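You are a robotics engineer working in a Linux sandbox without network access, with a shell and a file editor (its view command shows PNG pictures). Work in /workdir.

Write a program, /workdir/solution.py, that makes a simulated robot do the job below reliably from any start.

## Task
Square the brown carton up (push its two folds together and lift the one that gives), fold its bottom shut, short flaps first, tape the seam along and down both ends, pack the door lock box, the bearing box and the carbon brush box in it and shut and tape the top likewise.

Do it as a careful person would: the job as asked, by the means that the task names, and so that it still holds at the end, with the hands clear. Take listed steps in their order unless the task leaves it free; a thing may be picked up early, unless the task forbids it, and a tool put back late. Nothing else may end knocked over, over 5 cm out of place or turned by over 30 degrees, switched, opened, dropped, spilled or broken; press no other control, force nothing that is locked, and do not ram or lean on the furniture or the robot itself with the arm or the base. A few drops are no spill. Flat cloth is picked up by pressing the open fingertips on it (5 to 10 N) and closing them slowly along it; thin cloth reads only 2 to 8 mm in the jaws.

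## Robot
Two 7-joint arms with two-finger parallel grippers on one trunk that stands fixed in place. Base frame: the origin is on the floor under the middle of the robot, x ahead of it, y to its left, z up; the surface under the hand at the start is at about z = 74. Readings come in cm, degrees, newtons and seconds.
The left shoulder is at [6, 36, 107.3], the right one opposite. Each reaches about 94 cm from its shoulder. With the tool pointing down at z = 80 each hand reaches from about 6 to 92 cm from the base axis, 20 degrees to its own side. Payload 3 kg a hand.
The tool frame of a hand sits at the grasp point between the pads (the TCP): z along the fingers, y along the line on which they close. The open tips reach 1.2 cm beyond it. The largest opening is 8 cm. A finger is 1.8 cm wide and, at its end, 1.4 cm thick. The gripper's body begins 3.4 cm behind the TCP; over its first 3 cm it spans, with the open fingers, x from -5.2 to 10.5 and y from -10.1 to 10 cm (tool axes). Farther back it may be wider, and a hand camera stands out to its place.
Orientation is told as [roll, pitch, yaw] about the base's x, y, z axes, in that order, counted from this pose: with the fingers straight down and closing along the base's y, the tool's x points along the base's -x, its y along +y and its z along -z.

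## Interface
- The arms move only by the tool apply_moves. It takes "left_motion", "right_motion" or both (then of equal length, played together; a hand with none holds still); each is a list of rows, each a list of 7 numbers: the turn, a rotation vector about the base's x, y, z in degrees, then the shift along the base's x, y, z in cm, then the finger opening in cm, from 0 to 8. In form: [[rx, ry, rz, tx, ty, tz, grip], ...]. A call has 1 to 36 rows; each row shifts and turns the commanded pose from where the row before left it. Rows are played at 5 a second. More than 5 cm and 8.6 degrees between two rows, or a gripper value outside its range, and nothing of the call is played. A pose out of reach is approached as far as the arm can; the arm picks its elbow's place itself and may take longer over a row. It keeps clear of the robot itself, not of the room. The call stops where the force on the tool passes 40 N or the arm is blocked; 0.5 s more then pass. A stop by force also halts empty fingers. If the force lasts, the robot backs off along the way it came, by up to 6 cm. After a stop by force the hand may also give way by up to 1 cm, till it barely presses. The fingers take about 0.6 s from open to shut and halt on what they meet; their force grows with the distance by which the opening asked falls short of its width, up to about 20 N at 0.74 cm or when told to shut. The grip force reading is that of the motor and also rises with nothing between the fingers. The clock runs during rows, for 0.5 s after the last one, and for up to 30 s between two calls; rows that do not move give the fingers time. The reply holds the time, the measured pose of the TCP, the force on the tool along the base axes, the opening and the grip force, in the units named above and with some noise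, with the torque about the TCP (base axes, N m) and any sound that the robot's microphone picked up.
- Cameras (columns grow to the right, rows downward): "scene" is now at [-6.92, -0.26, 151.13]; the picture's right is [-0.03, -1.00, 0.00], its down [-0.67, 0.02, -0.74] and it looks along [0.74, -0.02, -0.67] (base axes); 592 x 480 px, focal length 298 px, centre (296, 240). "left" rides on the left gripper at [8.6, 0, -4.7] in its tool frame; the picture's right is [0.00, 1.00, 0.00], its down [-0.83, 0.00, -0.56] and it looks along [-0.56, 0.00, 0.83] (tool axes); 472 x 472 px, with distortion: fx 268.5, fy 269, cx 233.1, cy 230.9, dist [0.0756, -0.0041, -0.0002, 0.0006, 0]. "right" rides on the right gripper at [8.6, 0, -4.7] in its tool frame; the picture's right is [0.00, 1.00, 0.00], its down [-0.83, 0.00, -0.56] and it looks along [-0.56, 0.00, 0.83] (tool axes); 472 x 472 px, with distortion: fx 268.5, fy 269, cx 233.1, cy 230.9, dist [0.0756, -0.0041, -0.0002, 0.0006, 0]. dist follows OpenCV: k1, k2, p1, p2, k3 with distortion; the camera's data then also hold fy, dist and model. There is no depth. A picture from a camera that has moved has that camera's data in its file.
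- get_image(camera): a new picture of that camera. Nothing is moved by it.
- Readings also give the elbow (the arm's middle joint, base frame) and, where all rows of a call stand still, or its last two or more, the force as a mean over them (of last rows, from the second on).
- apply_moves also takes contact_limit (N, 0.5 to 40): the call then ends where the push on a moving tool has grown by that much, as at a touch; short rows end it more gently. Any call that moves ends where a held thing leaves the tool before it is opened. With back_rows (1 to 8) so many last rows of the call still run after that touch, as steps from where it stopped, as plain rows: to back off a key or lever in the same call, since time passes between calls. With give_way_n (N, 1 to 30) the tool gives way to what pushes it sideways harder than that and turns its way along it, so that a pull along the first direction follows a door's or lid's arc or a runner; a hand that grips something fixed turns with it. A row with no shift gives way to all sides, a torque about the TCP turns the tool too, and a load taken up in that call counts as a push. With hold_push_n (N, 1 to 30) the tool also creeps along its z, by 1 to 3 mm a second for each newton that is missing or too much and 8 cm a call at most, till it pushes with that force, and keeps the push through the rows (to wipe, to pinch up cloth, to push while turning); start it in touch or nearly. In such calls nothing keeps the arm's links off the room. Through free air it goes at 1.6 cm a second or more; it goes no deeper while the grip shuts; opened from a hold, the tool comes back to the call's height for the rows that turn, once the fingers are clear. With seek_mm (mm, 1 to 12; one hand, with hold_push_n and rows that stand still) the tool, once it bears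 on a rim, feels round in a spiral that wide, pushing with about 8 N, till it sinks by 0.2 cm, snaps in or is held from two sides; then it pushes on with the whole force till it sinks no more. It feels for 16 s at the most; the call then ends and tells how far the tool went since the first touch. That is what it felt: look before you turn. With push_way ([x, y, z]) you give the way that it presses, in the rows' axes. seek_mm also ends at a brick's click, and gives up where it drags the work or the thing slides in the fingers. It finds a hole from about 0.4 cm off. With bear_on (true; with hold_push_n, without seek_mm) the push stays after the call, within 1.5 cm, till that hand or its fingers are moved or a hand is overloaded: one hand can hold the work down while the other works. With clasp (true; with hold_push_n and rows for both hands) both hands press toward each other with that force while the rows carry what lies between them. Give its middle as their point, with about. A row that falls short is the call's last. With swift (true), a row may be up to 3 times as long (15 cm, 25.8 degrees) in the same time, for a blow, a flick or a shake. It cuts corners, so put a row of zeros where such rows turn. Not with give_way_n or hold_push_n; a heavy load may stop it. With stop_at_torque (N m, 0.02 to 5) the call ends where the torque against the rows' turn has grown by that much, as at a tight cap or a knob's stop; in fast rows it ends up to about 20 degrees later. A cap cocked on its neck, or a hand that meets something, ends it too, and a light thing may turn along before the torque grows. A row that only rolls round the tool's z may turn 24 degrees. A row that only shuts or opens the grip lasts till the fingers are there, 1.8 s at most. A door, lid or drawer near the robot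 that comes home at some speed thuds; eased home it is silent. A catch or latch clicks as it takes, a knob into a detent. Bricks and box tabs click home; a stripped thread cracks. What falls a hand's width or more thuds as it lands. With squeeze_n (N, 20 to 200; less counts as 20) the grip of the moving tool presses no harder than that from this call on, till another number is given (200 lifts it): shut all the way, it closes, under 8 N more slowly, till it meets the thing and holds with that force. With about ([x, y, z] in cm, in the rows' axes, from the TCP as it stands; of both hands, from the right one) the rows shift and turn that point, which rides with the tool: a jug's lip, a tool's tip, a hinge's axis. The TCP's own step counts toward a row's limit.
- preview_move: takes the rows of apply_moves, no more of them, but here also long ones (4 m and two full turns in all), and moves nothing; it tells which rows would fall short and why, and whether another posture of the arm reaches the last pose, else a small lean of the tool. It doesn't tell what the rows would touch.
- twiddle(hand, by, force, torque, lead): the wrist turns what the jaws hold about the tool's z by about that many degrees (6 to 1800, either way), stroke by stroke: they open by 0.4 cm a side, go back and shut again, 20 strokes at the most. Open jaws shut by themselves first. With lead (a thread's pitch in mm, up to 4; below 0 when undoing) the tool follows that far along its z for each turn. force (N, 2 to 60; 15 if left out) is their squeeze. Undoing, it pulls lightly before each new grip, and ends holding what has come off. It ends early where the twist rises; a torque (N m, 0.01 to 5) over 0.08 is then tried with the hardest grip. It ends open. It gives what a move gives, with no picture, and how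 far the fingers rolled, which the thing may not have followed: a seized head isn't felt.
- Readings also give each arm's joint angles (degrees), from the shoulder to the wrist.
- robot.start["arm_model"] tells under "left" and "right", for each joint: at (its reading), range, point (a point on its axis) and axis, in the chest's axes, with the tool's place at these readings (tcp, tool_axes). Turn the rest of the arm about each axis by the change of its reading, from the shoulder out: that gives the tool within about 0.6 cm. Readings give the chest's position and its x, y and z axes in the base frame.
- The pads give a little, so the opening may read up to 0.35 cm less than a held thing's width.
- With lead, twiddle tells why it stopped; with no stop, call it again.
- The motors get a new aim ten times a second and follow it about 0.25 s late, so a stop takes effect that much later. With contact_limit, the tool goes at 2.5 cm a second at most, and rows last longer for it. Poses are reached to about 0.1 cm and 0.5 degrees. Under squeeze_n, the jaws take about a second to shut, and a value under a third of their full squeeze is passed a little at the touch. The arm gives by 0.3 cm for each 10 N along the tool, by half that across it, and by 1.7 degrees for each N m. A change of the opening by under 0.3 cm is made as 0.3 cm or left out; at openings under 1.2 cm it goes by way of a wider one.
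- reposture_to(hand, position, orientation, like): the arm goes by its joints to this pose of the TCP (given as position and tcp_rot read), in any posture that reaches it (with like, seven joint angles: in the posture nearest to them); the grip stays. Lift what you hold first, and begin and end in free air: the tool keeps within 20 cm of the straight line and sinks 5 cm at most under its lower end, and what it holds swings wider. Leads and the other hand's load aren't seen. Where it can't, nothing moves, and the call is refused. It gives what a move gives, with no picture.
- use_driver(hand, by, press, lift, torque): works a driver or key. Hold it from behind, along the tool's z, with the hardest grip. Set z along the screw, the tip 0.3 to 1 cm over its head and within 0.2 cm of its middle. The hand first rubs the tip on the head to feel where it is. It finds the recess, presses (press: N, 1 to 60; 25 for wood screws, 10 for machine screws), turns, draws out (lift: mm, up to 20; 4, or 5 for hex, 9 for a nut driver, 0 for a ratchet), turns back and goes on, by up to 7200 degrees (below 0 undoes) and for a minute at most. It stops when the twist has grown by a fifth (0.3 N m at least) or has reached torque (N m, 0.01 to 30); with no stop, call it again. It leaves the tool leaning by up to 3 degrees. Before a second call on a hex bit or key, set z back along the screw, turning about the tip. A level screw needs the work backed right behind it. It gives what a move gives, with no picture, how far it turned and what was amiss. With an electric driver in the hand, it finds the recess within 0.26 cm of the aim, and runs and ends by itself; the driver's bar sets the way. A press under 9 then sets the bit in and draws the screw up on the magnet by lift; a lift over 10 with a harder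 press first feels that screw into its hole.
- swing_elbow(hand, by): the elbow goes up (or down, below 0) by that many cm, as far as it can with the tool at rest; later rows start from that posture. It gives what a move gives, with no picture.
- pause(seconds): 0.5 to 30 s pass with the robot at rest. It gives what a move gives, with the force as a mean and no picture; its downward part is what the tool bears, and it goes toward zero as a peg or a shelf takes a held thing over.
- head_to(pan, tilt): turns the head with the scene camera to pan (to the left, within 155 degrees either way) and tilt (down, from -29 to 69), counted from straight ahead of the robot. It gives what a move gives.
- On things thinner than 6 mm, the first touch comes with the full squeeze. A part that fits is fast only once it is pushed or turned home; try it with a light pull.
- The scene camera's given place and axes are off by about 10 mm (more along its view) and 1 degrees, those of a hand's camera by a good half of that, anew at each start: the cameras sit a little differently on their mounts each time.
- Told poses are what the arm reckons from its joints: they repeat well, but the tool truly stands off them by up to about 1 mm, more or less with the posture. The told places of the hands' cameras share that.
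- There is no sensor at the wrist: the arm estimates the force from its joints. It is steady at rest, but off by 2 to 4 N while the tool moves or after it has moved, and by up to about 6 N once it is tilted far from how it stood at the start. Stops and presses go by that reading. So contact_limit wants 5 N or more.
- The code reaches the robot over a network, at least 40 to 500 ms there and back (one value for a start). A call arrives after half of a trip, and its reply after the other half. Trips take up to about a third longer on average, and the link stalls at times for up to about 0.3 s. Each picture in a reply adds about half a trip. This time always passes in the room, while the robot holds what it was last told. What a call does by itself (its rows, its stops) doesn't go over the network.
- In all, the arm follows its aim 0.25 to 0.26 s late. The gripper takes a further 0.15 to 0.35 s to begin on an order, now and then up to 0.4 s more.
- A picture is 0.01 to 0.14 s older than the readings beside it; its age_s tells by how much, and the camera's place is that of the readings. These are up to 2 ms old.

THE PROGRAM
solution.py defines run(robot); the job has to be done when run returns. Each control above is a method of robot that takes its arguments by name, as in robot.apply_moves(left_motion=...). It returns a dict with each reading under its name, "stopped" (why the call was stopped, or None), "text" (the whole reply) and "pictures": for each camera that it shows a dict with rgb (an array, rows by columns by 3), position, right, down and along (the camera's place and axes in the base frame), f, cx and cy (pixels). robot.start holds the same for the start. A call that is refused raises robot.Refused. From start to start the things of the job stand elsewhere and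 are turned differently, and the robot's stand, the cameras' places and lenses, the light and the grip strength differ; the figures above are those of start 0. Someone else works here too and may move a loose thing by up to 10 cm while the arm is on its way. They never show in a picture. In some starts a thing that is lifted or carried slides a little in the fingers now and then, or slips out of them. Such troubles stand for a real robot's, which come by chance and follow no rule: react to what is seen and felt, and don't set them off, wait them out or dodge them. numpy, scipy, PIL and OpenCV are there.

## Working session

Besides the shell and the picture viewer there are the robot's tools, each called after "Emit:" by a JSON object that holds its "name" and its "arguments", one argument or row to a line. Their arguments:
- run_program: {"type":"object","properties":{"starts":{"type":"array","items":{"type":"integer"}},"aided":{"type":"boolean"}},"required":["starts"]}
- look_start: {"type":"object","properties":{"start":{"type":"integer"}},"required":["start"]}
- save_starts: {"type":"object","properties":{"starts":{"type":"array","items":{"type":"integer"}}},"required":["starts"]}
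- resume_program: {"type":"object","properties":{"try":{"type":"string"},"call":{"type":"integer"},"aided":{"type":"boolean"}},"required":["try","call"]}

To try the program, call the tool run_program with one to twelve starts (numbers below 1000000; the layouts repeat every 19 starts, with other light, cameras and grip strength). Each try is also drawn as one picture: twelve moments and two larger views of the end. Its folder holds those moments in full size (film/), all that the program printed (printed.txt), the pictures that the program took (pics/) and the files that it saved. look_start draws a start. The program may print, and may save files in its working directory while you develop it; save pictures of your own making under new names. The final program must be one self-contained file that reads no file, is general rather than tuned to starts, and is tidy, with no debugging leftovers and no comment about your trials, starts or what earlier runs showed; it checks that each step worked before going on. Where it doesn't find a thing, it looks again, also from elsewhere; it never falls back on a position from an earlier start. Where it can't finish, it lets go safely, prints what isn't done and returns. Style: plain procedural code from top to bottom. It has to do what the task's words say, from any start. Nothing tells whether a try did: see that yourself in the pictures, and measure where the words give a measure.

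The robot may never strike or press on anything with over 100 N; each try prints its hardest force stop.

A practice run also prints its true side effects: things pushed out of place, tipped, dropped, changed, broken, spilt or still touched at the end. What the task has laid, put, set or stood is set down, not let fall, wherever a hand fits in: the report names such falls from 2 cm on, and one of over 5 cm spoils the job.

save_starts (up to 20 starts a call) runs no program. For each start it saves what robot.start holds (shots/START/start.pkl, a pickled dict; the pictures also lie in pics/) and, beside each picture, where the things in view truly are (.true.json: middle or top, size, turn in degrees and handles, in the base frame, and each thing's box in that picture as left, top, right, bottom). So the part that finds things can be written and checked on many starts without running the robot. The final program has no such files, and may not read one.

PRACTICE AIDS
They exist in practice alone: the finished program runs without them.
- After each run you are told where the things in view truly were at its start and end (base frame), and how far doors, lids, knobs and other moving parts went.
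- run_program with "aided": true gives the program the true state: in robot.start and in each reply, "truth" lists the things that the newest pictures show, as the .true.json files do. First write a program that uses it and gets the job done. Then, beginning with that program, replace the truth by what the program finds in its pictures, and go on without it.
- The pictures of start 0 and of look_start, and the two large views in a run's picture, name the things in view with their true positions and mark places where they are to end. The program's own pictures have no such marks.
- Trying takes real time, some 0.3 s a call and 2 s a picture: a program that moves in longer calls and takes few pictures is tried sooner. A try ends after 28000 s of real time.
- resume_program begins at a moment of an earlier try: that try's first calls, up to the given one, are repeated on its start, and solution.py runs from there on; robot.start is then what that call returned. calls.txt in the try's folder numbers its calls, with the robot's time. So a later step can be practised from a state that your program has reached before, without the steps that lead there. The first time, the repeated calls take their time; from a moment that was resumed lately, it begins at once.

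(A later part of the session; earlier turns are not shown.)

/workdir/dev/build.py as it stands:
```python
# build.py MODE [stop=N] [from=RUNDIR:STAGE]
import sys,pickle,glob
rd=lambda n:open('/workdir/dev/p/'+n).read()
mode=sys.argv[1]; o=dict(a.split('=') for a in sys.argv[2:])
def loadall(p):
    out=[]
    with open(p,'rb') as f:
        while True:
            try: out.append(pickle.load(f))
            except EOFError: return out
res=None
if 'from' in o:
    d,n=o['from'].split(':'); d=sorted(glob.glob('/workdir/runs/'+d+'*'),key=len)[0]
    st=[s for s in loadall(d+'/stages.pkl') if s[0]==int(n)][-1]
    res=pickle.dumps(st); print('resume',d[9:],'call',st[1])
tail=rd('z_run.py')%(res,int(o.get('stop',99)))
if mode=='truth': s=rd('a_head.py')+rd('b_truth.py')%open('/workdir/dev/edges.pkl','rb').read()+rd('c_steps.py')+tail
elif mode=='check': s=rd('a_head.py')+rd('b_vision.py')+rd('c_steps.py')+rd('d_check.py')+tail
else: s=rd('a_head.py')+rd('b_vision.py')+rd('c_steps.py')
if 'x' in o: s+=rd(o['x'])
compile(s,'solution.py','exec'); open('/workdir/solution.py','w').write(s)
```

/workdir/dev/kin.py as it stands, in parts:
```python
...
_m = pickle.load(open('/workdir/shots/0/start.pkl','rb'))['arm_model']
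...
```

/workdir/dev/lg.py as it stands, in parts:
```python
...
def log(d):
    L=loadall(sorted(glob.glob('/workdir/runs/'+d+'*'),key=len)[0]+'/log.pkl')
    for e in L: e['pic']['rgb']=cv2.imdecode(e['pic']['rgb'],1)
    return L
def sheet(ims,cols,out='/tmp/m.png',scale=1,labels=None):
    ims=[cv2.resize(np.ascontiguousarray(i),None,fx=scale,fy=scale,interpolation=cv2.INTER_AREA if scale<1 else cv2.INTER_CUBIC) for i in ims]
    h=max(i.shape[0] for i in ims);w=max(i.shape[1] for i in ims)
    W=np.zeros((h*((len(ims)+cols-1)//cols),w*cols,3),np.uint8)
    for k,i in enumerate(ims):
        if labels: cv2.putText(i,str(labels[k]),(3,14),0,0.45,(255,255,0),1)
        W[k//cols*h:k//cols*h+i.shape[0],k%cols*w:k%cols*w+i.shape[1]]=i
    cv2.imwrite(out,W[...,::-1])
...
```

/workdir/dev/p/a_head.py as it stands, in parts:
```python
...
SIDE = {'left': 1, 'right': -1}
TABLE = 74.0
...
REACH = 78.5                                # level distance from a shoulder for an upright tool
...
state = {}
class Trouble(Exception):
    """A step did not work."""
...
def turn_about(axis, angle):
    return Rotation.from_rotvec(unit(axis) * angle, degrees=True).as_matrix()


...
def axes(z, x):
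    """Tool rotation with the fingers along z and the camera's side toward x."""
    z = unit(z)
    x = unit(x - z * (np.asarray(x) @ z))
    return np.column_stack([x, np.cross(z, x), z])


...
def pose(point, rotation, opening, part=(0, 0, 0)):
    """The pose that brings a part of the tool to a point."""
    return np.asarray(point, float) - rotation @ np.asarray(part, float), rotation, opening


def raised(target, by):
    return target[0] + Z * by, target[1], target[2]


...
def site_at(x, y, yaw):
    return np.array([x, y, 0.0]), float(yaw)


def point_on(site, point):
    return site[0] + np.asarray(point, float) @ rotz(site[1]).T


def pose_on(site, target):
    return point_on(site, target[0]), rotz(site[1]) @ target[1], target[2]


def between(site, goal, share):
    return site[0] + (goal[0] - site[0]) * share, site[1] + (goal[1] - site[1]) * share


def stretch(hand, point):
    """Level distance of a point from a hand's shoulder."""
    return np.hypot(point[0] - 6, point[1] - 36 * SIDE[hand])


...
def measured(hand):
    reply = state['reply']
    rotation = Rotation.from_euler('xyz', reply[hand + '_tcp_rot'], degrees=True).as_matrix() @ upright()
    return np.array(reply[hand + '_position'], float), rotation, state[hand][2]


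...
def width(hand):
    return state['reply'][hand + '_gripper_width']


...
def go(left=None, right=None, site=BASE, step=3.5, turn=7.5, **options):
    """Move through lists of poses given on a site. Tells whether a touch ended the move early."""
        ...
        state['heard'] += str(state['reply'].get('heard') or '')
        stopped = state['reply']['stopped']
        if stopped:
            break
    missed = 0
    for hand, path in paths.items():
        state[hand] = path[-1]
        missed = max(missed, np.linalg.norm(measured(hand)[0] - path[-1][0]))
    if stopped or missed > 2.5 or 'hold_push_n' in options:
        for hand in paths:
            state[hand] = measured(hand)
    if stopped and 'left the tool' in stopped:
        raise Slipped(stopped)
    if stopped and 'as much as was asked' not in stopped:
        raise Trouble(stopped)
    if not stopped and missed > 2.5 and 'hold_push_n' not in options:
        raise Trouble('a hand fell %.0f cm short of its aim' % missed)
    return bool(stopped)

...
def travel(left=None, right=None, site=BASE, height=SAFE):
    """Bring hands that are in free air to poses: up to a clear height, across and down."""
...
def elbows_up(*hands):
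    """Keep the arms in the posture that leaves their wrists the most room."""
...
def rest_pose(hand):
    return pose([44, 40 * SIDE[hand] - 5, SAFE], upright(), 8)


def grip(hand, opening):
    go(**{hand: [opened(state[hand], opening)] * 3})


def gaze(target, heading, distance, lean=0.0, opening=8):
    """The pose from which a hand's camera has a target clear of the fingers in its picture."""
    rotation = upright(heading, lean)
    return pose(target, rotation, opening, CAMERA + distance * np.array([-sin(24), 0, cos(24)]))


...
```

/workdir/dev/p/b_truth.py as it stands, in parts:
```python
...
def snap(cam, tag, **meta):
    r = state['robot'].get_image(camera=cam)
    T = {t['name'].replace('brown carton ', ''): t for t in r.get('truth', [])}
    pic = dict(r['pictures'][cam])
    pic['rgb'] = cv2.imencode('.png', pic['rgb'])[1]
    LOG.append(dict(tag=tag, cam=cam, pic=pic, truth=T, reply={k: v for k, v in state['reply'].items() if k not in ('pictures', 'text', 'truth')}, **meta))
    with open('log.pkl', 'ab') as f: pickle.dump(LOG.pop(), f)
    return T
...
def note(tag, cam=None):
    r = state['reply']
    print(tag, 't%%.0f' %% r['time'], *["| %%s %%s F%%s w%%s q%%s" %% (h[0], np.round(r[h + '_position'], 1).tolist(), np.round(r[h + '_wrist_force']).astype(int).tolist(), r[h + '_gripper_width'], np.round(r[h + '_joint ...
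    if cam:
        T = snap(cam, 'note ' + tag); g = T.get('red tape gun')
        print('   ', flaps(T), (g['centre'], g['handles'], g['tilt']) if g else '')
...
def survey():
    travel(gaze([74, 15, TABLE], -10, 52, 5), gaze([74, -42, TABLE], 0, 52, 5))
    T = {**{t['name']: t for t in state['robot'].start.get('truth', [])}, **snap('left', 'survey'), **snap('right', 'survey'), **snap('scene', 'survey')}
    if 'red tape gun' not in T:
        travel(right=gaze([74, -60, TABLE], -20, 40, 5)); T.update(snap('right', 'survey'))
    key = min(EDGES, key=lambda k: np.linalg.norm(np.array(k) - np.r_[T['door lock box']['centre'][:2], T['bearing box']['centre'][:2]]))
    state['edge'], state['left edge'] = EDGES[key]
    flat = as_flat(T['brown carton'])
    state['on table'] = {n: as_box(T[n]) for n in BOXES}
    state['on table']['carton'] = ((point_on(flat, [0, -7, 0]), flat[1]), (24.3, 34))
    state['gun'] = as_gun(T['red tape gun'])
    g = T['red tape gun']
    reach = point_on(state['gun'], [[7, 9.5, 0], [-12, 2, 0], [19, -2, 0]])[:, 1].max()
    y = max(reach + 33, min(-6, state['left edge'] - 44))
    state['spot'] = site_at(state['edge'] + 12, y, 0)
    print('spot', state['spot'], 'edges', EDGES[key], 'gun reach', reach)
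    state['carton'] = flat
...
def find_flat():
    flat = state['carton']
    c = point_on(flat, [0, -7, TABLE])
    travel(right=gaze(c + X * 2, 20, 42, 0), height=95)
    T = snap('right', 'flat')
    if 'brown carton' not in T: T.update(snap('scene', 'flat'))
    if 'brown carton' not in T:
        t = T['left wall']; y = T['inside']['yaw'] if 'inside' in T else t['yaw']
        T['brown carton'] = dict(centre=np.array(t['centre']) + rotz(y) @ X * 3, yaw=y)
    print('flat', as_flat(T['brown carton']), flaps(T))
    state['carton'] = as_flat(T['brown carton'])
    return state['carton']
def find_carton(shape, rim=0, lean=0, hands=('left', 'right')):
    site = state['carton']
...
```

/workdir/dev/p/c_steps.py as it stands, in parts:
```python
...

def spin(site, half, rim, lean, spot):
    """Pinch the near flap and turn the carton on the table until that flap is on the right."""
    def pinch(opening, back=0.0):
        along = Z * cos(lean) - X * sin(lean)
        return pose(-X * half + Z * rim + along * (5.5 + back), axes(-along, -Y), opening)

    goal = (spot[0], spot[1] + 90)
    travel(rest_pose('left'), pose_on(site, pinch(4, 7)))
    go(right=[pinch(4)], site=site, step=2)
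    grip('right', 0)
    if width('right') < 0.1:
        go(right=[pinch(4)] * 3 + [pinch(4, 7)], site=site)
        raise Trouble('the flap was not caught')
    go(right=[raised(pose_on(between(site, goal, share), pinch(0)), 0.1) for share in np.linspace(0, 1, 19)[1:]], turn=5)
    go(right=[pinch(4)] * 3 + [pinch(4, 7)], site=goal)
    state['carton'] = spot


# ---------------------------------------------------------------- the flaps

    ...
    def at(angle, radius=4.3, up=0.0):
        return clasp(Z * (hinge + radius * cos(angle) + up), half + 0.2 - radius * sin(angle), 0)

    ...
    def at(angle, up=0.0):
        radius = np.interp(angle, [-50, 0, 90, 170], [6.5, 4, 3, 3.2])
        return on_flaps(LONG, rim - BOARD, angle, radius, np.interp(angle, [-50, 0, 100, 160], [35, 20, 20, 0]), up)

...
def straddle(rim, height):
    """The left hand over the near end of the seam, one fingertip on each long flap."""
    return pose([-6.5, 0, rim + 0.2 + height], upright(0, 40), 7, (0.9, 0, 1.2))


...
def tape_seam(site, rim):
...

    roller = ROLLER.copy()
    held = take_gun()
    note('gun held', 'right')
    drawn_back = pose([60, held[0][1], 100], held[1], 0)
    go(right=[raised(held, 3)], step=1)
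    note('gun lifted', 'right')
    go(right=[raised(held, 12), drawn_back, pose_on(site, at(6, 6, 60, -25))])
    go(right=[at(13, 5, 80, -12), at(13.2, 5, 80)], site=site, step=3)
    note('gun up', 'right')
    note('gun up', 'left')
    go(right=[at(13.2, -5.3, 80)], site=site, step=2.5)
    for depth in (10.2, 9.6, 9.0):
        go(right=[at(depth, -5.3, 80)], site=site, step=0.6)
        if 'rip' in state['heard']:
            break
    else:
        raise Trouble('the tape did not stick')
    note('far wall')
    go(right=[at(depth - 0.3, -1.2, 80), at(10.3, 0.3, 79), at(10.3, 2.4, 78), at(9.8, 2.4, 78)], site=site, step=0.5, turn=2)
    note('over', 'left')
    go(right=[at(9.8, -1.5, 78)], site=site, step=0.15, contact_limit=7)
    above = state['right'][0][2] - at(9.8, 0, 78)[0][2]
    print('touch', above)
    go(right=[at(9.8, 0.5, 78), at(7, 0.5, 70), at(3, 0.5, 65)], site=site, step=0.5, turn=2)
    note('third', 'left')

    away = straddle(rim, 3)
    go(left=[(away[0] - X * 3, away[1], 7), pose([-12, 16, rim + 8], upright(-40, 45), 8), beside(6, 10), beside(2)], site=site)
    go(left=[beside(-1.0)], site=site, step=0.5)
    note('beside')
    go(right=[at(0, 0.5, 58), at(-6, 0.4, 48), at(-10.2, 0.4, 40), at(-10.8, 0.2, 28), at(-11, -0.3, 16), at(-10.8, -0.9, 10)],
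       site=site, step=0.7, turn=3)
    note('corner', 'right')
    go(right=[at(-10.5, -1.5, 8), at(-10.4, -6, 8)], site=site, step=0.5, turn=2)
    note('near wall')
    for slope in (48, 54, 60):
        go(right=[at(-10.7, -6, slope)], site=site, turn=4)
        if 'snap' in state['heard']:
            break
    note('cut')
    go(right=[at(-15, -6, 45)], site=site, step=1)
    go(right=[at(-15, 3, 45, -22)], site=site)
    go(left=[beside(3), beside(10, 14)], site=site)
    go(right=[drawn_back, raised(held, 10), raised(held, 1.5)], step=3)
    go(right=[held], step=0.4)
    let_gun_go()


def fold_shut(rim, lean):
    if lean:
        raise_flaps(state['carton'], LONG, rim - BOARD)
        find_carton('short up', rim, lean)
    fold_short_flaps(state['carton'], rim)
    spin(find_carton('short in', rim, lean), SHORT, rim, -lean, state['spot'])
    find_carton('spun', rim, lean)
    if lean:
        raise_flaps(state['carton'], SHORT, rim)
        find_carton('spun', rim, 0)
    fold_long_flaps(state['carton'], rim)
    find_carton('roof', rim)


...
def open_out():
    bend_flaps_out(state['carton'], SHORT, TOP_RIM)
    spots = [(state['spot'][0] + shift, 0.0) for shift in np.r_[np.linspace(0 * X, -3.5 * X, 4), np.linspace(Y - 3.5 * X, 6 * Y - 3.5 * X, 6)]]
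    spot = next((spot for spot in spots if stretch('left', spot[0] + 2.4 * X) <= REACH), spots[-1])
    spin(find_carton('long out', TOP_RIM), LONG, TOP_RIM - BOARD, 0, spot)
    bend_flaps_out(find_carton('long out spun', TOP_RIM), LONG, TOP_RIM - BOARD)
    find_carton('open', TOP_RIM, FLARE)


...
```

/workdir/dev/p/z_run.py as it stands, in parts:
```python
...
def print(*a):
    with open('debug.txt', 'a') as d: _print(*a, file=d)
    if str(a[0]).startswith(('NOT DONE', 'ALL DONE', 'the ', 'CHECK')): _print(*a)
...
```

```bash
cd /workdir/runs; grep -h "^beside\|^straddled" 034_start{0,1,13,17}/debug.txt 036_start{0,7}/debug.txt | cut -c1-100; grep -B4 "^beside" 036_start7/debug.txt 034_start17/debug.txt -h | cut -c1-200; cd ../dev; python3 -c "
import kin;print(kin._m['left']['range'])"
```

```text
straddled t233 | l [62.0, -15.4, 92.9] F[-1, 1, 19] w6.74 q[36, 38, 11, 93, -66, 35, 93] | r [58.6, 
beside t275 | l [67.7, -9.0, 92.8] F[-4, 2, 21] w7.98 q[-24, 84, 78, 90, -51, 38, -45] | r [67.1, -1
straddled t236 | l [58.4, -10.3, 92.8] F[2, 0, 20] w6.87 q[23, 30, 24, 107, -78, 37, 102] | r [55.0,
beside t277 | l [64.1, -4.2, 92.8] F[-5, 0, 23] w7.99 q[-35, 83, 78, 104, -55, 35, -42] | r [63.6, -
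straddled t224 | l [57.4, 1.3, 92.8] F[0, 1, 20] w6.79 q[10, 19, 24, 124, -87, 27, 109] | r [54.2, -
beside t266 | l [63.0, 7.4, 92.8] F[-1, 2, 22] w7.99 q[-53, 83, 80, 116, -53, 38, -48] | r [62.6, 2.
straddled t600 | l [57.4, 1.2, 85.9] F[-2, 3, 25] w6.8 q[1, 31, 35, 120, -102, 34, 118] | r [54.2, -
beside t642 | l [63.1, 7.4, 85.8] F[-2, 4, 23] w7.99 q[-49, 83, 72, 114, -50, 31, -54] | r [62.8, 2.
straddled t278 | l [61.5, -6.2, 92.8] F[0, 0, 21] w6.85 q[33, 28, 6, 108, -72, 27, 99] | r [58.2, -2
beside t324 | l [67.1, 0.0, 92.8] F[-3, -1, 23] w8.0 q[-38, 84, 79, 101, -52, 38, -48] | r [66.6, -5
straddled t223 | l [62.2, -15.3, 92.9] F[0, 2, 17] w6.79 q[58, 38, -17, 95, -45, 25, 84] | r [58.8, 
beside t270 | l [67.8, -9.2, 92.9] F[-1, 1, 4] w8.0 q[-23, 84, 78, 89, -51, 38, -45] | r [67.5, -14.
straddled t296 | l [58.3, -6.2, 92.8] F[2, 0, 18] w6.85 q[27, 25, 14, 113, -77, 30, 104] | r [55.0, 
beside t355 | l [63.8, -0.2, 92.8] F[2, 2, 3] w7.99 q[-41, 82, 79, 108, -54, 35, -43] | r [63.5, -5.
third t346 | l [58.3, -6.2, 92.9] F[1, -1, 2] w6.99 q[27, 25, 14, 113, -77, 30, 104] | r [63.5, -5.1, 109.9] F[1, 2, 4] w2.18 q[-25, 17, 43, 115, 86, 59, 26] rip, rip
    babof=90 batf=0 baw=93 fbof=90 lbof=90 ltf=0 lw=87 rbof=90 rtf=-0 rw=87 ([66.7, -6.2, 107.4], [[61.0, -6.2, 115.0]], 90)
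      c150 apply t353.0 | l [63.9, -0.2, 95.7] F[3, 1, 2] w7.99 | r [63.5, -5.1, 109.9] F[-1, 3, 6] w2.18  
      c151 apply t355.1 | l [63.8, -0.2, 92.8] F[2, 2, 3] w7.99 | r [63.5, -5.1, 109.9] F[0, 2, 4] w2.18  
beside t355 | l [63.8, -0.2, 92.8] F[2, 2, 3] w7.99 q[-41, 82, 79, 108, -54, 35, -43] | r [63.5, -5.1, 109.9] F[0, 2, 4] w2.18 q[-25, 17, 43, 115, 86, 59, 26] 
--
third t316 | l [61.5, -6.2, 92.8] F[0, 1, 20] w6.94 q[33, 28, 6, 108, -72, 27, 99] | r [66.6, -5.0, 109.9] F[3, -2, 2] w2.2 q[-5, 18, 20, 109, 88, 64, 29] rip, rip, rip, rip
    babof=90 batf=0 baw=93 fbof=90 ftf=1 lbof=90 ltf=0 lw=87 rbof=90 rw=87 ([69.7, -6.2, 107.5], [[64.1, -6.0, 115.2]], 89)
      c142 apply t322.0 | l [67.1, 0.0, 94.7] F[-1, 0, 1] w8.0 | r [66.6, -5.1, 109.9] F[2, -4, 5] w2.2  
      c143 apply t324.1 | l [67.1, 0.0, 92.8] F[-3, -1, 23] w8.0 | r [66.6, -5.1, 109.9] F[2, -4, 4] w2.2  
beside t324 | l [67.1, 0.0, 92.8] F[-3, -1, 23] w8.0 q[-38, 84, 79, 101, -52, 38, -48] | r [66.6, -5.1, 109.9] F[2, -4, 4] w2.2 q[-5, 18, 20, 109, 88, 64, 29] 
[[-164.0, 164.0], [-99.0, 99.0], [-164.0, 164.0], [6.0, 174.0], [-164.0, 164.0], [-33.0, 179.0], [-209.0, 119.0]]
```

```bash
cd /workdir/dev; python3 - <<'E'
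s=open('p/a_head.py').read()
s=s.replace("""    if stopped or missed > 2.5 or 'hold_push_n' in options:
        for hand in paths:
            state[hand] = measured(hand)""","""    if stopped or missed > 2.5 or 'hold_push_n' in options:
        for hand in SIDE if stopped else paths:
            state[hand] = measured(hand)""")
open('p/a_head.py','w').write(s)
s=open('p/c_steps.py').read()
s=s.replace("""    print('touch', above)
""","""    print('touch', above)
    roller[0] -= above - 0.95
    go(left=[straddle(rim, -1.0)], site=site, step=0.6)
""")
s=s.replace("go(right=[at(13, 5, 80, -12), at(13.2, 5, 80)], site=site, step=3)","go(right=[at(12, 4, 78, -12), at(12.7, 3.5, 78)], site=site, step=3)").replace("go(right=[at(13.2, -5.3, 80)], site=site, step=2.5)","go(right=[at(12.7, -5.3, 80)], site=site, step=2.5)")
a=s.index('def spin('); b=s.index('# ---------------------------------------------------------------- the flaps')
s=s[:a]+'''def spin(site, half, rim, flare, spot):
    """Pinch the near flap and turn the carton on the table until that flap is on the right."""
    def pinch(opening, back=0.0, angle=0.4 * flare):
        along = turn_about(Y, 0.4 * flare) @ Z
        point = -X * half + Z * rim + turn_about(Y, angle) @ Z * 5.5
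        return pose(point + along * back, axes(-along, -Y), opening)

    goal = (spot[0], spot[1] + 90)
    travel(rest_pose('left'), pose_on(site, pinch(5, 7, flare)))
    go(right=[pinch(5, 0, flare), pinch(5)], site=site, step=1.5)
    grip('right', 0)
    if width('right') < 0.1:
        go(right=[pinch(5)] * 3 + [pinch(5, 7)], site=site)
        raise Trouble('the flap was not caught')
    go(right=[raised(pose_on(between(site, goal, share), pinch(0)), 0.1) for share in np.linspace(0, 1, 19)[1:]], turn=5)
    go(right=[pinch(5)] * 3 + [pinch(5, 7)], site=goal)
    state['carton'] = spot


'''+s[b:]
s=s.replace("SHORT, rim, -lean, state['spot'])","SHORT, rim, lean, state['spot'])")
s=s.replace("np.r_[np.linspace(0 * X, -3.5 * X, 4), np.linspace(Y - 3.5 * X, 6 * Y - 3.5 * X, 6)]]","[*np.linspace(0 * X, near, 4), *np.linspace(near + Y, near + 6 * Y, 6)]]").replace("    spots = [(state","    near = X * (state['edge'] + 8.5 - state['spot'][0][0])\n    spots = [(state")
open('p/c_steps.py','w').write(s)
s=open('p/b_truth.py').read()
s=s.replace("site_at(state['edge'] + 12, y, 0)","site_at(np.clip(70, state['edge'] + 9.5, state['edge'] + 12), y, 0)")
# extra views for the calibration
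s=s.replace("""    print('spot',""","""    c = point_on(flat, [0, -7, TABLE])
    for hand in ('right', 'left'):
        other = 'left' if hand == 'right' else 'right'
        for k, (heading, dist, lean) in enumerate(((-10, 42, 0), (45, 38, 22), (100, 40, 0))):
            view = gaze(c, -heading * SIDE[hand] + (-20 if hand == 'left' else 0), dist, lean)
            view = next(v for v in [gaze(c, -heading * SIDE[hand] + (-20 if hand == 'left' else 0), dist, lean + more) for more in range(0, 41, 5)] + [view] if stretch(hand, v[0] - 22 * v[1][:, 2]) < REACH - 4 or v is view)
            try: travel(**{hand: view, other: rest_pose(other)}, height=100)
            except Trouble as t: print('calib', hand, k, t)
            snap(hand, 'calib')
    travel(rest_pose('left'), rest_pose('right')); elbows_up('left', 'right')
    print('spot',""")
open('p/b_truth.py','w').write(s)
E
python3 build.py truth
```

```text
(no output)
```

Emit:
{"name": "run_program", "arguments": {
  "starts": [0,6,27,29,33],
  "aided": true
}}

```text
start 0: the program ran to its end; ended at 22 s after 18 calls; force stops 0; side effects: none; picture: runs/037_start0/film.png
truly, at the start (base frame, cm): brown carton middle [72.6, -25.1, 74.2], turned -67.0 degrees; door lock box middle [61.1, -6.4, 76.0], turned 73.0 degrees; brown carton inside top [68.5, -26.8, 81.3], turned -67.0 degrees; bearing box middle [73.2, -2.5, 75.0], turned 52.0 degrees; carbon brush box middle [78.8, 14.0, 75.3], turned 53.0 degrees; brown carton left bottom flap middle [63.9, -25.5, 74.8], turned to 0.0 degrees (shut 90.0, open 0.0); brown carton front bottom flap middle [64.7, -28.4, 74.2], turned to 0.0 degrees (shut 90.0, open 0.0); brown carton back bottom flap middle [70.1, -41.3, 75.1], turned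 to 0.0 degrees (shut 90.0, open 0.0); brown carton left wall middle [71.5, -22.3, 74.8], turned to 2.0 degrees (shut 90.0, open 0.0); brown carton back wall middle [78.1, -37.9, 75.1], turned to 178.0 degrees (shut 90.0, open 0.0); brown carton left top flap middle [79.1, -19.1, 74.8], turned to 0.0 degrees (shut 90.0, open 0.0); brown carton front top flap middle [80.6, -21.7, 74.2], turned to 0.0 degrees (shut 90.0, open 0.0); brown carton back top flap middle [86.0, -34.6, 75.1], turned to 0.0 degrees (shut 90.0, open 0.0); red tape gun middle [76.8, -58.2, 76.9], turned -11.0 degrees
truly, at the end (base frame, cm): brown carton middle [72.6, -25.1, 74.2], turned -67.0 degrees; door lock box middle [61.1, -6.4, 76.0], turned 73.0 degrees; brown carton inside top [68.5, -26.8, 81.3], turned -67.0 degrees; bearing box middle [73.2, -2.5, 75.0], turned 52.0 degrees; carbon brush box middle [78.8, 14.0, 75.3], turned 53.0 degrees; brown carton left wall middle [71.5, -22.3, 74.8], turned to 2.0 degrees (shut 90.0, open 0.0); brown carton left top flap middle [79.1, -19.1, 74.8], turned to 0.0 degrees (shut 90.0, open 0.0); brown carton left bottom flap middle [63.9, -25.5, 74.8], turned to 0.0 degrees (shut 90.0, open 0.0); brown carton front top flap middle [80.6, -21.7, 74.2], turned to 0.0 degrees (shut 90.0, open 0.0); brown carton front bottom flap middle [64.7, -28.4, 74.2], turned to 0.0 degrees (shut 90.0, open 0.0); brown carton back wall middle [78.1, -37.9, 75.1], turned to 178.0 degrees (shut 90.0, open 0.0); brown carton back top flap middle [86.0, -34.6, 75.1], turned to 0.0 degrees (shut 90.0, open 0.0); brown carton back bottom flap middle [70.1, -41.3, 75.1], turned to 0.0 degrees (shut 90.0, open 0.0); brown carton right bottom flap middle [71.7, -43.9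, 74.4], turned to -0.0 degrees (shut 90.0, open 0.0)
truly, parts that move: brown carton left bottom flap turns from 90 (shut) to 0 (open) degrees: 0 at the start, 0 to 0 on the way, 0 at the end; brown carton front bottom flap turns from 90 (shut) to 0 (open) degrees: 0 at the start, 0 to 0 on the way, 0 at the end; brown carton back bottom flap turns from 90 (shut) to 0 (open) degrees: 0 at the start, 0 to 0 on the way, 0 at the end; brown carton left wall turns from 90 (shut) to 0 (open) degrees: 2 at the start, 2 to 2 on the way, 2 at the end; brown carton back wall turns from 90 (shut) to 0 (open) degrees: 178 at the start, 178 to 178 on the way, 178 at the end; brown carton left top flap turns from 90 (shut) to 0 (open) degrees: 0 at the start, 0 to 0 on the way, 0 at the end; brown carton front top flap turns from 90 (shut) to 0 (open) degrees: 0 at the start, 0 to 0 on the way, 0 at the end; brown carton back top flap turns from 90 (shut) to 0 (open) degrees: 0 at the start, 0 to 0 on the way, 0 at the end
NOT DONE: look over the table - Trouble('a hand fell 59 cm short of its aim') | line ['survey:281', 'travel:190', 'go:173']

start 6: the program ran to its end; ended at 23 s after 20 calls; force stops 0; side effects: none; picture: runs/037_start6/film.png
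truly, at the start (base frame, cm): brown carton middle [78.5, -23.9, 74.2], turned -103.0 degrees; door lock box middle [70.8, 2.7, 76.0], turned -47.0 degrees; brown carton inside top [74.2, -22.9, 81.3], turned -103.0 degrees; bearing box middle [84.4, -1.2, 75.0], turned -13.0 degrees; carbon brush box middle [73.6, 17.4, 75.3], turned -16.0 degrees; brown carton back bottom flap middle [66.9, -35.6, 75.1], turned to 0.0 degrees (shut 90.0, open 0.0); brown carton right bottom flap middle [66.6, -38.6, 74.4], turned to -0.0 degrees (shut 90.0, open 0.0); brown carton front bottom flap middle [70.1, -22.0, 74.2], turned to 0.0 degrees (shut 90.0, open 0.0); brown carton left bottom flap middle [71.1, -19.1, 74.8], turned to 0.0 degrees (shut 90.0, open 0.0); brown carton back wall middle [75.3, -37.5, 75.1], turned to 178.0 degrees (shut 90.0, open 0.0)
truly, at the end (base frame, cm): brown carton middle [78.5, -23.9, 74.2], turned -103.0 degrees; door lock box middle [70.8, 2.7, 76.0], turned -47.0 degrees; brown carton inside top [74.2, -22.9, 81.3], turned -103.0 degrees; bearing box middle [84.4, -1.2, 75.0], turned -13.0 degrees; carbon brush box middle [73.6, 17.4, 75.3], turned -16.0 degrees; brown carton left bottom flap middle [71.1, -19.1, 74.8], turned to 0.0 degrees (shut 90.0, open 0.0); brown carton front bottom flap middle [70.1, -22.0, 74.2], turned to 0.0 degrees (shut 90.0, open 0.0); brown carton left wall middle [79.2, -21.0, 74.8], turned to 2.0 degrees (shut 90.0, open 0.0); brown carton left top flap middle [87.2, -22.8, 74.8], turned to 0.0 degrees (shut 90.0, open 0.0); brown carton front top flap middle [86.9, -25.8, 74.2], turned to 0.0 degrees (shut 90.0, open 0.0); brown carton back bottom flap middle [66.9, -35.6, 75.1], turned to 0.0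 degrees (shut 90.0, open 0.0); brown carton back wall middle [75.3, -37.5, 75.1], turned to 178.0 degrees (shut 90.0, open 0.0); brown carton right bottom flap middle [66.6, -38.6, 74.4], turned to -0.0 degrees (shut 90.0, open 0.0); brown carton back top flap middle [83.8, -39.5, 75.1], turned to 0.0 degrees (shut 90.0, open 0.0); leaflet middle [110.2, -22.1, 87.3], turned -90.0 degrees
truly, parts that move: brown carton back bottom flap turns from 90 (shut) to 0 (open) degrees: 0 at the start, 0 to 0 on the way, 0 at the end; brown carton right bottom flap turns from 90 (shut) to 0 (open) degrees: -0 at the start, -0 to -0 on the way, -0 at the end; brown carton front bottom flap turns from 90 (shut) to 0 (open) degrees: 0 at the start, 0 to 0 on the way, 0 at the end; brown carton left bottom flap turns from 90 (shut) to 0 (open) degrees: 0 at the start, 0 to 0 on the way, 0 at the end; brown carton back wall turns from 90 (shut) to 0 (open) degrees: 178 at the start, 178 to 178 on the way, 178 at the end; brown carton back top flap turns from 90 (shut) to 0 (open) degrees: 0 at the start, 0 to 0 on the way, 0 at the end; brown carton right wall turns from 90 (shut) to 0 (open) degrees: 2 at the start, 2 to 2 on the way, 2 at the end; brown carton right top flap turns from 90 (shut) to 0 (open) degrees: -0 at the start, -0 to -0 on the way, -0 at the end
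NOT DONE: look over the table - Trouble('a hand fell 59 cm short of its aim') | line ['survey:281', 'travel:190', 'go:173']

start 27: the program ran to its end; ended at 379 s after 157 calls; force stops 1, the hardest at 47 N; side effects: wc carton back bottom is still touched; wc gun is still touched; picture: runs/037_start27/film.png
truly, at the start (base frame, cm): brown carton middle [64.2, -8.7, 74.2], turned -100.0 degrees; door lock box middle [59.4, 23.7, 76.0], turned -119.0 degrees; brown carton inside top [59.8, -7.9, 81.3], turned -100.0 degrees; bearing box middle [82.6, 18.4, 75.0], turned 117.0 degrees; carbon brush box middle [72.6, 14.9, 75.3], turned 25.0 degrees; brown carton back bottom flap middle [53.3, -21.0, 75.1], turned to 0.0 degrees (shut 90.0, open 0.0); brown carton back wall middle [61.8, -22.4, 75.1], turned to 178.0 degrees (shut 90.0, open 0.0); brown carton front bottom flap middle [55.7, -7.2, 74.2], turned to 0.0 degrees (shut 90.0, open 0.0); brown carton back top flap middle [70.3, -23.9, 75.1], turned to 0.0 degrees (shut 90.0, open 0.0); brown carton left bottom flap middle [56.6, -4.3, 74.8], turned to 0.0 degrees (shut 90.0, open 0.0); brown carton left wall middle [64.7, -5.7, 74.8], turned to 2.0 degrees (shut 90.0, open 0.0); brown carton front top flap middle [72.7, -10.1, 74.2], turned to 0.0 degrees (shut 90.0, open 0.0); brown carton left top flap middle [72.8, -7.1, 74.8], turned to 0.0 degrees (shut 90.0, open 0.0)
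truly, at the end (base frame, cm): door lock box middle [57.5, 27.7, 76.0], turned 90.0 degrees; brown carton inside top [69.3, -3.7, 90.6], turned 18.0 degrees; bearing box middle [66.4, 25.9, 75.0], turned 180.0 degrees; carbon brush box middle [56.6, 39.8, 75.3], turned -90.0 degrees; brown carton back bottom flap middle [68.8, -0.1, 91.2], turned to 90.3 degrees (shut 90.0, open 0.0); red tape gun middle [47.0, -6.2, 99.9], turned -7.0 degrees; brown carton left bottom flap middle [63.4, -5.9, 90.8], turned to 90.0 degrees (shut 90.0, open 0.0); brown carton back wall middle [67.7, 3.3, 86.1], turned to 92.7 degrees (shut 90.0, open 0.0); brown carton front bottom flap middle [70.5, -7.1, 91.2], turned to 90.3 degrees (shut 90.0, open 0.0); brown carton left wall middle [60.0, -6.8, 86.1], turned to 87.3 degrees (shut 90.0, open 0.0); brown carton back top flap middle [67.6, 3.4, 77.5], turned to -1.1 degrees (shut 90.0, open 0.0); brown carton left top flap middle [60.0, -6.8, 77.9], turned to 0.0 degrees (shut 90.0, open 0.0); leaflet middle [101.7, -14.8, 87.3], turned -91.0 degrees
truly, parts that move: brown carton back bottom flap turns from 90 (shut) to 0 (open) degrees: 0 at the start, 0 to 90.4 on the way, 90.3 at the end; brown carton back wall turns from 90 (shut) to 0 (open) degrees: 178 at the start, 45 to 178 on the way, 92.7 at the end; brown carton front bottom flap turns from 90 (shut) to 0 (open) degrees: 0 at the start, -0.4 to 90.3 on the way, 90.3 at the end; brown carton back top flap turns from 90 (shut) to 0 (open) degrees: 0 at the start, -1.2 to 1.4 on the way, -1.1 at the end; brown carton left bottom flap turns from 90 (shut) to 0 (open) degrees: 0 at the start, 0 to 165.3 on the way, 90 at the end; brown carton left wall turns from 90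 (shut) to 0 (open) degrees: 2 at the start, 2 to 135 on the way, 87.3 at the end; brown carton front top flap turns from 90 (shut) to 0 (open) degrees: 0 at the start, 0 to 1.2 on the way, 1.2 at the end; brown carton left top flap turns from 90 (shut) to 0 (open) degrees: 0 at the start, 0 to 0 on the way, 0 at the end
NOT DONE: tape the bottom - Trouble('stopped in row 10 (right hand): the force on the tool passed its limit at 47 N (the readings are from after the stop); the commanded pose is now the measured one') | line ['tape_shut:841', 'tape_seam:811', 'go:171']

start 29: the program ran to its end; ended at 21 s after 18 calls; force stops 0; side effects: none; picture: runs/037_start29/film.png
truly, at the start (base frame, cm): brown carton middle [71.9, -15.2, 74.2], turned -78.0 degrees; door lock box middle [76.0, 19.3, 76.0], turned -92.0 degrees; brown carton inside top [67.5, -16.1, 81.3], turned -78.0 degrees; bearing box middle [75.4, 6.1, 75.0], turned 15.0 degrees; carbon brush box middle [86.0, 3.8, 75.3], turned 80.0 degrees; brown carton back bottom flap middle [66.3, -30.7, 75.1], turned to 0.0 degrees (shut 90.0, open 0.0); brown carton front bottom flap middle [63.4, -17.0, 74.2], turned to 0.0 degrees (shut 90.0, open 0.0); brown carton back wall middle [74.7, -28.9, 75.1], turned to 178.0 degrees (shut 90.0, open 0.0); brown carton left bottom flap middle [63.2, -13.9, 74.8], turned to 0.0 degrees (shut 90.0, open 0.0); brown carton left wall middle [71.3, -12.3, 74.8], turned to 2.0 degrees (shut 90.0, open 0.0); brown carton back top flap middle [83.2, -27.1, 75.1], turned to 0.0 degrees (shut 90.0, open 0.0); red tape gun middle [77.2, -57.0, 76.9], turned 26.0 degrees; brown carton left top flap middle [79.4, -10.6, 74.8], turned to 0.0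 degrees (shut 90.0, open 0.0)
truly, at the end (base frame, cm): brown carton middle [71.9, -15.2, 74.2], turned -78.0 degrees; door lock box middle [76.0, 19.3, 76.0], turned -92.0 degrees; brown carton inside top [67.5, -16.1, 81.3], turned -78.0 degrees; bearing box middle [75.4, 6.1, 75.0], turned 15.0 degrees; carbon brush box middle [86.0, 3.8, 75.3], turned 80.0 degrees; brown carton left wall middle [71.3, -12.3, 74.8], turned to 2.0 degrees (shut 90.0, open 0.0); brown carton left top flap middle [79.4, -10.6, 74.8], turned to 0.0 degrees (shut 90.0, open 0.0); brown carton left bottom flap middle [63.2, -13.9, 74.8], turned to 0.0 degrees (shut 90.0, open 0.0); brown carton front top flap middle [80.3, -13.4, 74.2], turned to 0.0 degrees (shut 90.0, open 0.0); brown carton front bottom flap middle [63.4, -17.0, 74.2], turned to 0.0 degrees (shut 90.0, open 0.0); brown carton back wall middle [74.7, -28.9, 75.1], turned to 178.0 degrees (shut 90.0, open 0.0); brown carton back top flap middle [83.2, -27.1, 75.1], turned to 0.0 degrees (shut 90.0, open 0.0); brown carton back bottom flap middle [66.3, -30.7, 75.1], turned to 0.0 degrees (shut 90.0, open 0.0); brown carton right bottom flap middle [67.3, -33.5, 74.4], turned to -0.0 degrees (shut 90.0, open 0.0)
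truly, parts that move: brown carton back bottom flap turns from 90 (shut) to 0 (open) degrees: 0 at the start, 0 to 0 on the way, 0 at the end; brown carton front bottom flap turns from 90 (shut) to 0 (open) degrees: 0 at the start, 0 to 0 on the way, 0 at the end; brown carton back wall turns from 90 (shut) to 0 (open) degrees: 178 at the start, 178 to 178 on the way, 178 at the end; brown carton left bottom flap turns from 90 (shut) to 0 (open) degrees: 0 at the start, 0 to 0 on the way, 0 at the end; brown carton left wall turns from 90 (shut) to 0 (open) degrees: 2 at the start, 2 to 2 on the way, 2 at the end; brown carton back top flap turns from 90 (shut) to 0 (open) degrees: 0 at the start, 0 to 0 on the way, 0 at the end; brown carton left top flap turns from 90 (shut) to 0 (open) degrees: 0 at the start, 0 to 0 on the way, 0 at the end; brown carton front top flap turns from 90 (shut) to 0 (open) degrees: 0 at the start, 0 to 0 on the way, 0 at the end
NOT DONE: look over the table - Trouble('a hand fell 54 cm short of its aim') | line ['survey:281', 'travel:190', 'go:173']

start 33: the program ran to its end; ended at 24 s after 20 calls; force stops 0; side effects: none; picture: runs/037_start33/film.png
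truly, at the start (base frame, cm): brown carton middle [69.6, -15.4, 74.2], turned -66.0 degrees; door lock box middle [80.2, 3.8, 76.0], turned 89.0 degrees; brown carton inside top [65.6, -17.3, 81.3], turned -66.0 degrees; bearing box middle [55.7, 16.5, 75.0], turned 96.0 degrees; carbon brush box middle [65.2, 5.6, 75.3], turned -100.0 degrees; brown carton front bottom flap middle [61.7, -19.0, 74.2], turned to 0.0 degrees (shut 90.0, open 0.0); brown carton left bottom flap middle [60.9, -16.1, 74.8], turned to 0.0 degrees (shut 90.0, open 0.0); brown carton back bottom flap middle [67.5, -31.7, 75.1], turned to 0.0 degrees (shut 90.0, open 0.0); brown carton right bottom flap middle [69.1, -34.3, 74.4], turned to -0.0 degrees (shut 90.0, open 0.0); brown carton left wall middle [68.4, -12.7, 74.8], turned to 2.0 degrees (shut 90.0, open 0.0); brown carton left top flap middle [75.9, -9.3, 74.8], turned to 0.0 degrees (shut 90.0, open 0.0); brown carton back wall middle [75.4, -28.2, 75.1], turned to 178.0 degrees (shut 90.0, open 0.0); brown carton front top flap middle [77.5, -11.9, 74.2], turned to 0.0 degrees (shut 90.0, open 0.0)
truly, at the end (base frame, cm): brown carton middle [69.6, -15.4, 74.2], turned -66.0 degrees; door lock box middle [80.2, 3.8, 76.0], turned 89.0 degrees; brown carton inside top [65.6, -17.3, 81.3], turned -66.0 degrees; bearing box middle [55.7, 16.5, 75.0], turned 96.0 degrees; carbon brush box middle [65.2, 5.6, 75.3], turned -100.0 degrees; brown carton left wall middle [68.4, -12.7, 74.8], turned to 2.0 degrees (shut 90.0, open 0.0); brown carton left top flap middle [75.9, -9.3, 74.8], turned to 0.0 degrees (shut 90.0, open 0.0); brown carton front top flap middle [77.5, -11.9, 74.2], turned to 0.0 degrees (shut 90.0,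 open 0.0); brown carton left bottom flap middle [60.9, -16.1, 74.8], turned to 0.0 degrees (shut 90.0, open 0.0); brown carton front bottom flap middle [61.7, -19.0, 74.2], turned to 0.0 degrees (shut 90.0, open 0.0); brown carton back wall middle [75.4, -28.2, 75.1], turned to 178.0 degrees (shut 90.0, open 0.0); brown carton back top flap middle [83.2, -24.7, 75.1], turned to 0.0 degrees (shut 90.0, open 0.0); brown carton back bottom flap middle [67.5, -31.7, 75.1], turned to 0.0 degrees (shut 90.0, open 0.0); brown carton right bottom flap middle [69.1, -34.3, 74.4], turned to -0.0 degrees (shut 90.0, open 0.0); leaflet middle [106.9, -23.5, 87.3], turned -92.0 degrees
truly, parts that move: brown carton front bottom flap turns from 90 (shut) to 0 (open) degrees: 0 at the start, 0 to 0 on the way, 0 at the end; brown carton left bottom flap turns from 90 (shut) to 0 (open) degrees: 0 at the start, 0 to 0 on the way, 0 at the end; brown carton back bottom flap turns from 90 (shut) to 0 (open) degrees: 0 at the start, 0 to 0 on the way, 0 at the end; brown carton right bottom flap turns from 90 (shut) to 0 (open) degrees: -0 at the start, -0 to -0 on the way, -0 at the end; brown carton left wall turns from 90 (shut) to 0 (open) degrees: 2 at the start, 2 to 2 on the way, 2 at the end; brown carton left top flap turns from 90 (shut) to 0 (open) degrees: 0 at the start, 0 to 0 on the way, 0 at the end; brown carton back wall turns from 90 (shut) to 0 (open) degrees: 178 at the start, 178 to 178 on the way, 178 at the end; brown carton front top flap turns from 90 (shut) to 0 (open) degrees: 0 at the start, 0 to 0 on the way, 0 at the end
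NOT DONE: look over the table - Trouble('a hand fell 54 cm short of its aim') | line ['survey:281', 'travel:190', 'go:173']
```

```bash
cd /workdir/runs; for d in 037*; do echo $d; grep "^touch\|^near wall\|^cut\|^trouble\|^calib\|^== shut" $d/debug.txt | sed 's/| l [^|]*|/|/; s/babof.*//; s/q\[[^]]*\]//' | cut -c1-190; done
```

```text
037_start0
calib left 2 a hand fell 12 cm short of its aim
trouble t22 | r [44.0, -45.0, 108.0] F[0, -2, 0] w8.0  
037_start27
== shut t303 [64.9 -6.1 86.1] moved [0. 0.] yaw 0.0 
touch 0.8434670290027242
near wall t375 | r [36.9, -4.9, 91.8] F[-14, -3, 14] w2.66  
trouble t378 | r [43.5, -5.1, 100.5] F[2, 1, -3] w2.27  
037_start29
calib left 2 a hand fell 7 cm short of its aim
trouble t20 | r [44.0, -45.0, 108.0] F[-1, 0, 1] w8.0  
037_start33
calib left 2 a hand fell 6 cm short of its aim
trouble t24 | r [44.0, -45.0, 108.1] F[0, 1, 1] w8.0  
037_start6
calib left 2 a hand fell 12 cm short of its aim
trouble t23 | r [44.0, -45.0, 108.0] F[0, 0, 0] w8.01  
```

```bash
cd /workdir/dev; python3 - <<'E'
s=open('p/c_steps.py').read()
a=s.index("    go(right=[at(0, 0.5, 58)"); b=s.index("    note('cut')")
s=s[:a]+'''    go(right=[at(0, 0.5, 60), at(-6, 0.5, 54), at(-10.3, 0.5, 48), at(-11.5, 0.4, 44), at(-12.4, -0.2, 34), at(-12.4, -1.6, 22)],
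       site=site, step=0.7, turn=3)
    note('corner', 'right')
    go(right=[at(-10.7, -1.6, 22), at(-10.4, -6, 22)], site=site, step=0.5)
    note('near wall')
    for slope in (46, 52, 58):
        go(right=[at(-10.8, -6, slope)], site=site, turn=4)
        if 'snap' in state['heard']:
            break
'''+s[b:]
open('p/c_steps.py','w').write(s)
E
python3 -c "
from lg import *
ims=[]
for d in ['037_start0','037_start6','037_start27','037_start29','037_start33','036_start7']:
    L=log(d)
    for e in [e for e in L if e['tag']=='survey' and e['cam']!='scene'][:2]:
        im=e['pic']['rgb'][:330]; l=np.log(cv2.GaussianBlur(im.astype(np.float32),(0,0),0.8)+6)
        a=l[...,0]-l[...,1];b=l[...,1]-l[...,2]
        c=np.stack([a*400+128,b*400+64,128+0*a],-1).clip(0,255).astype(np.uint8)
        ims+=[im,c]
sheet(ims,4,scale=0.8)
"
```

```text
(no output)
```

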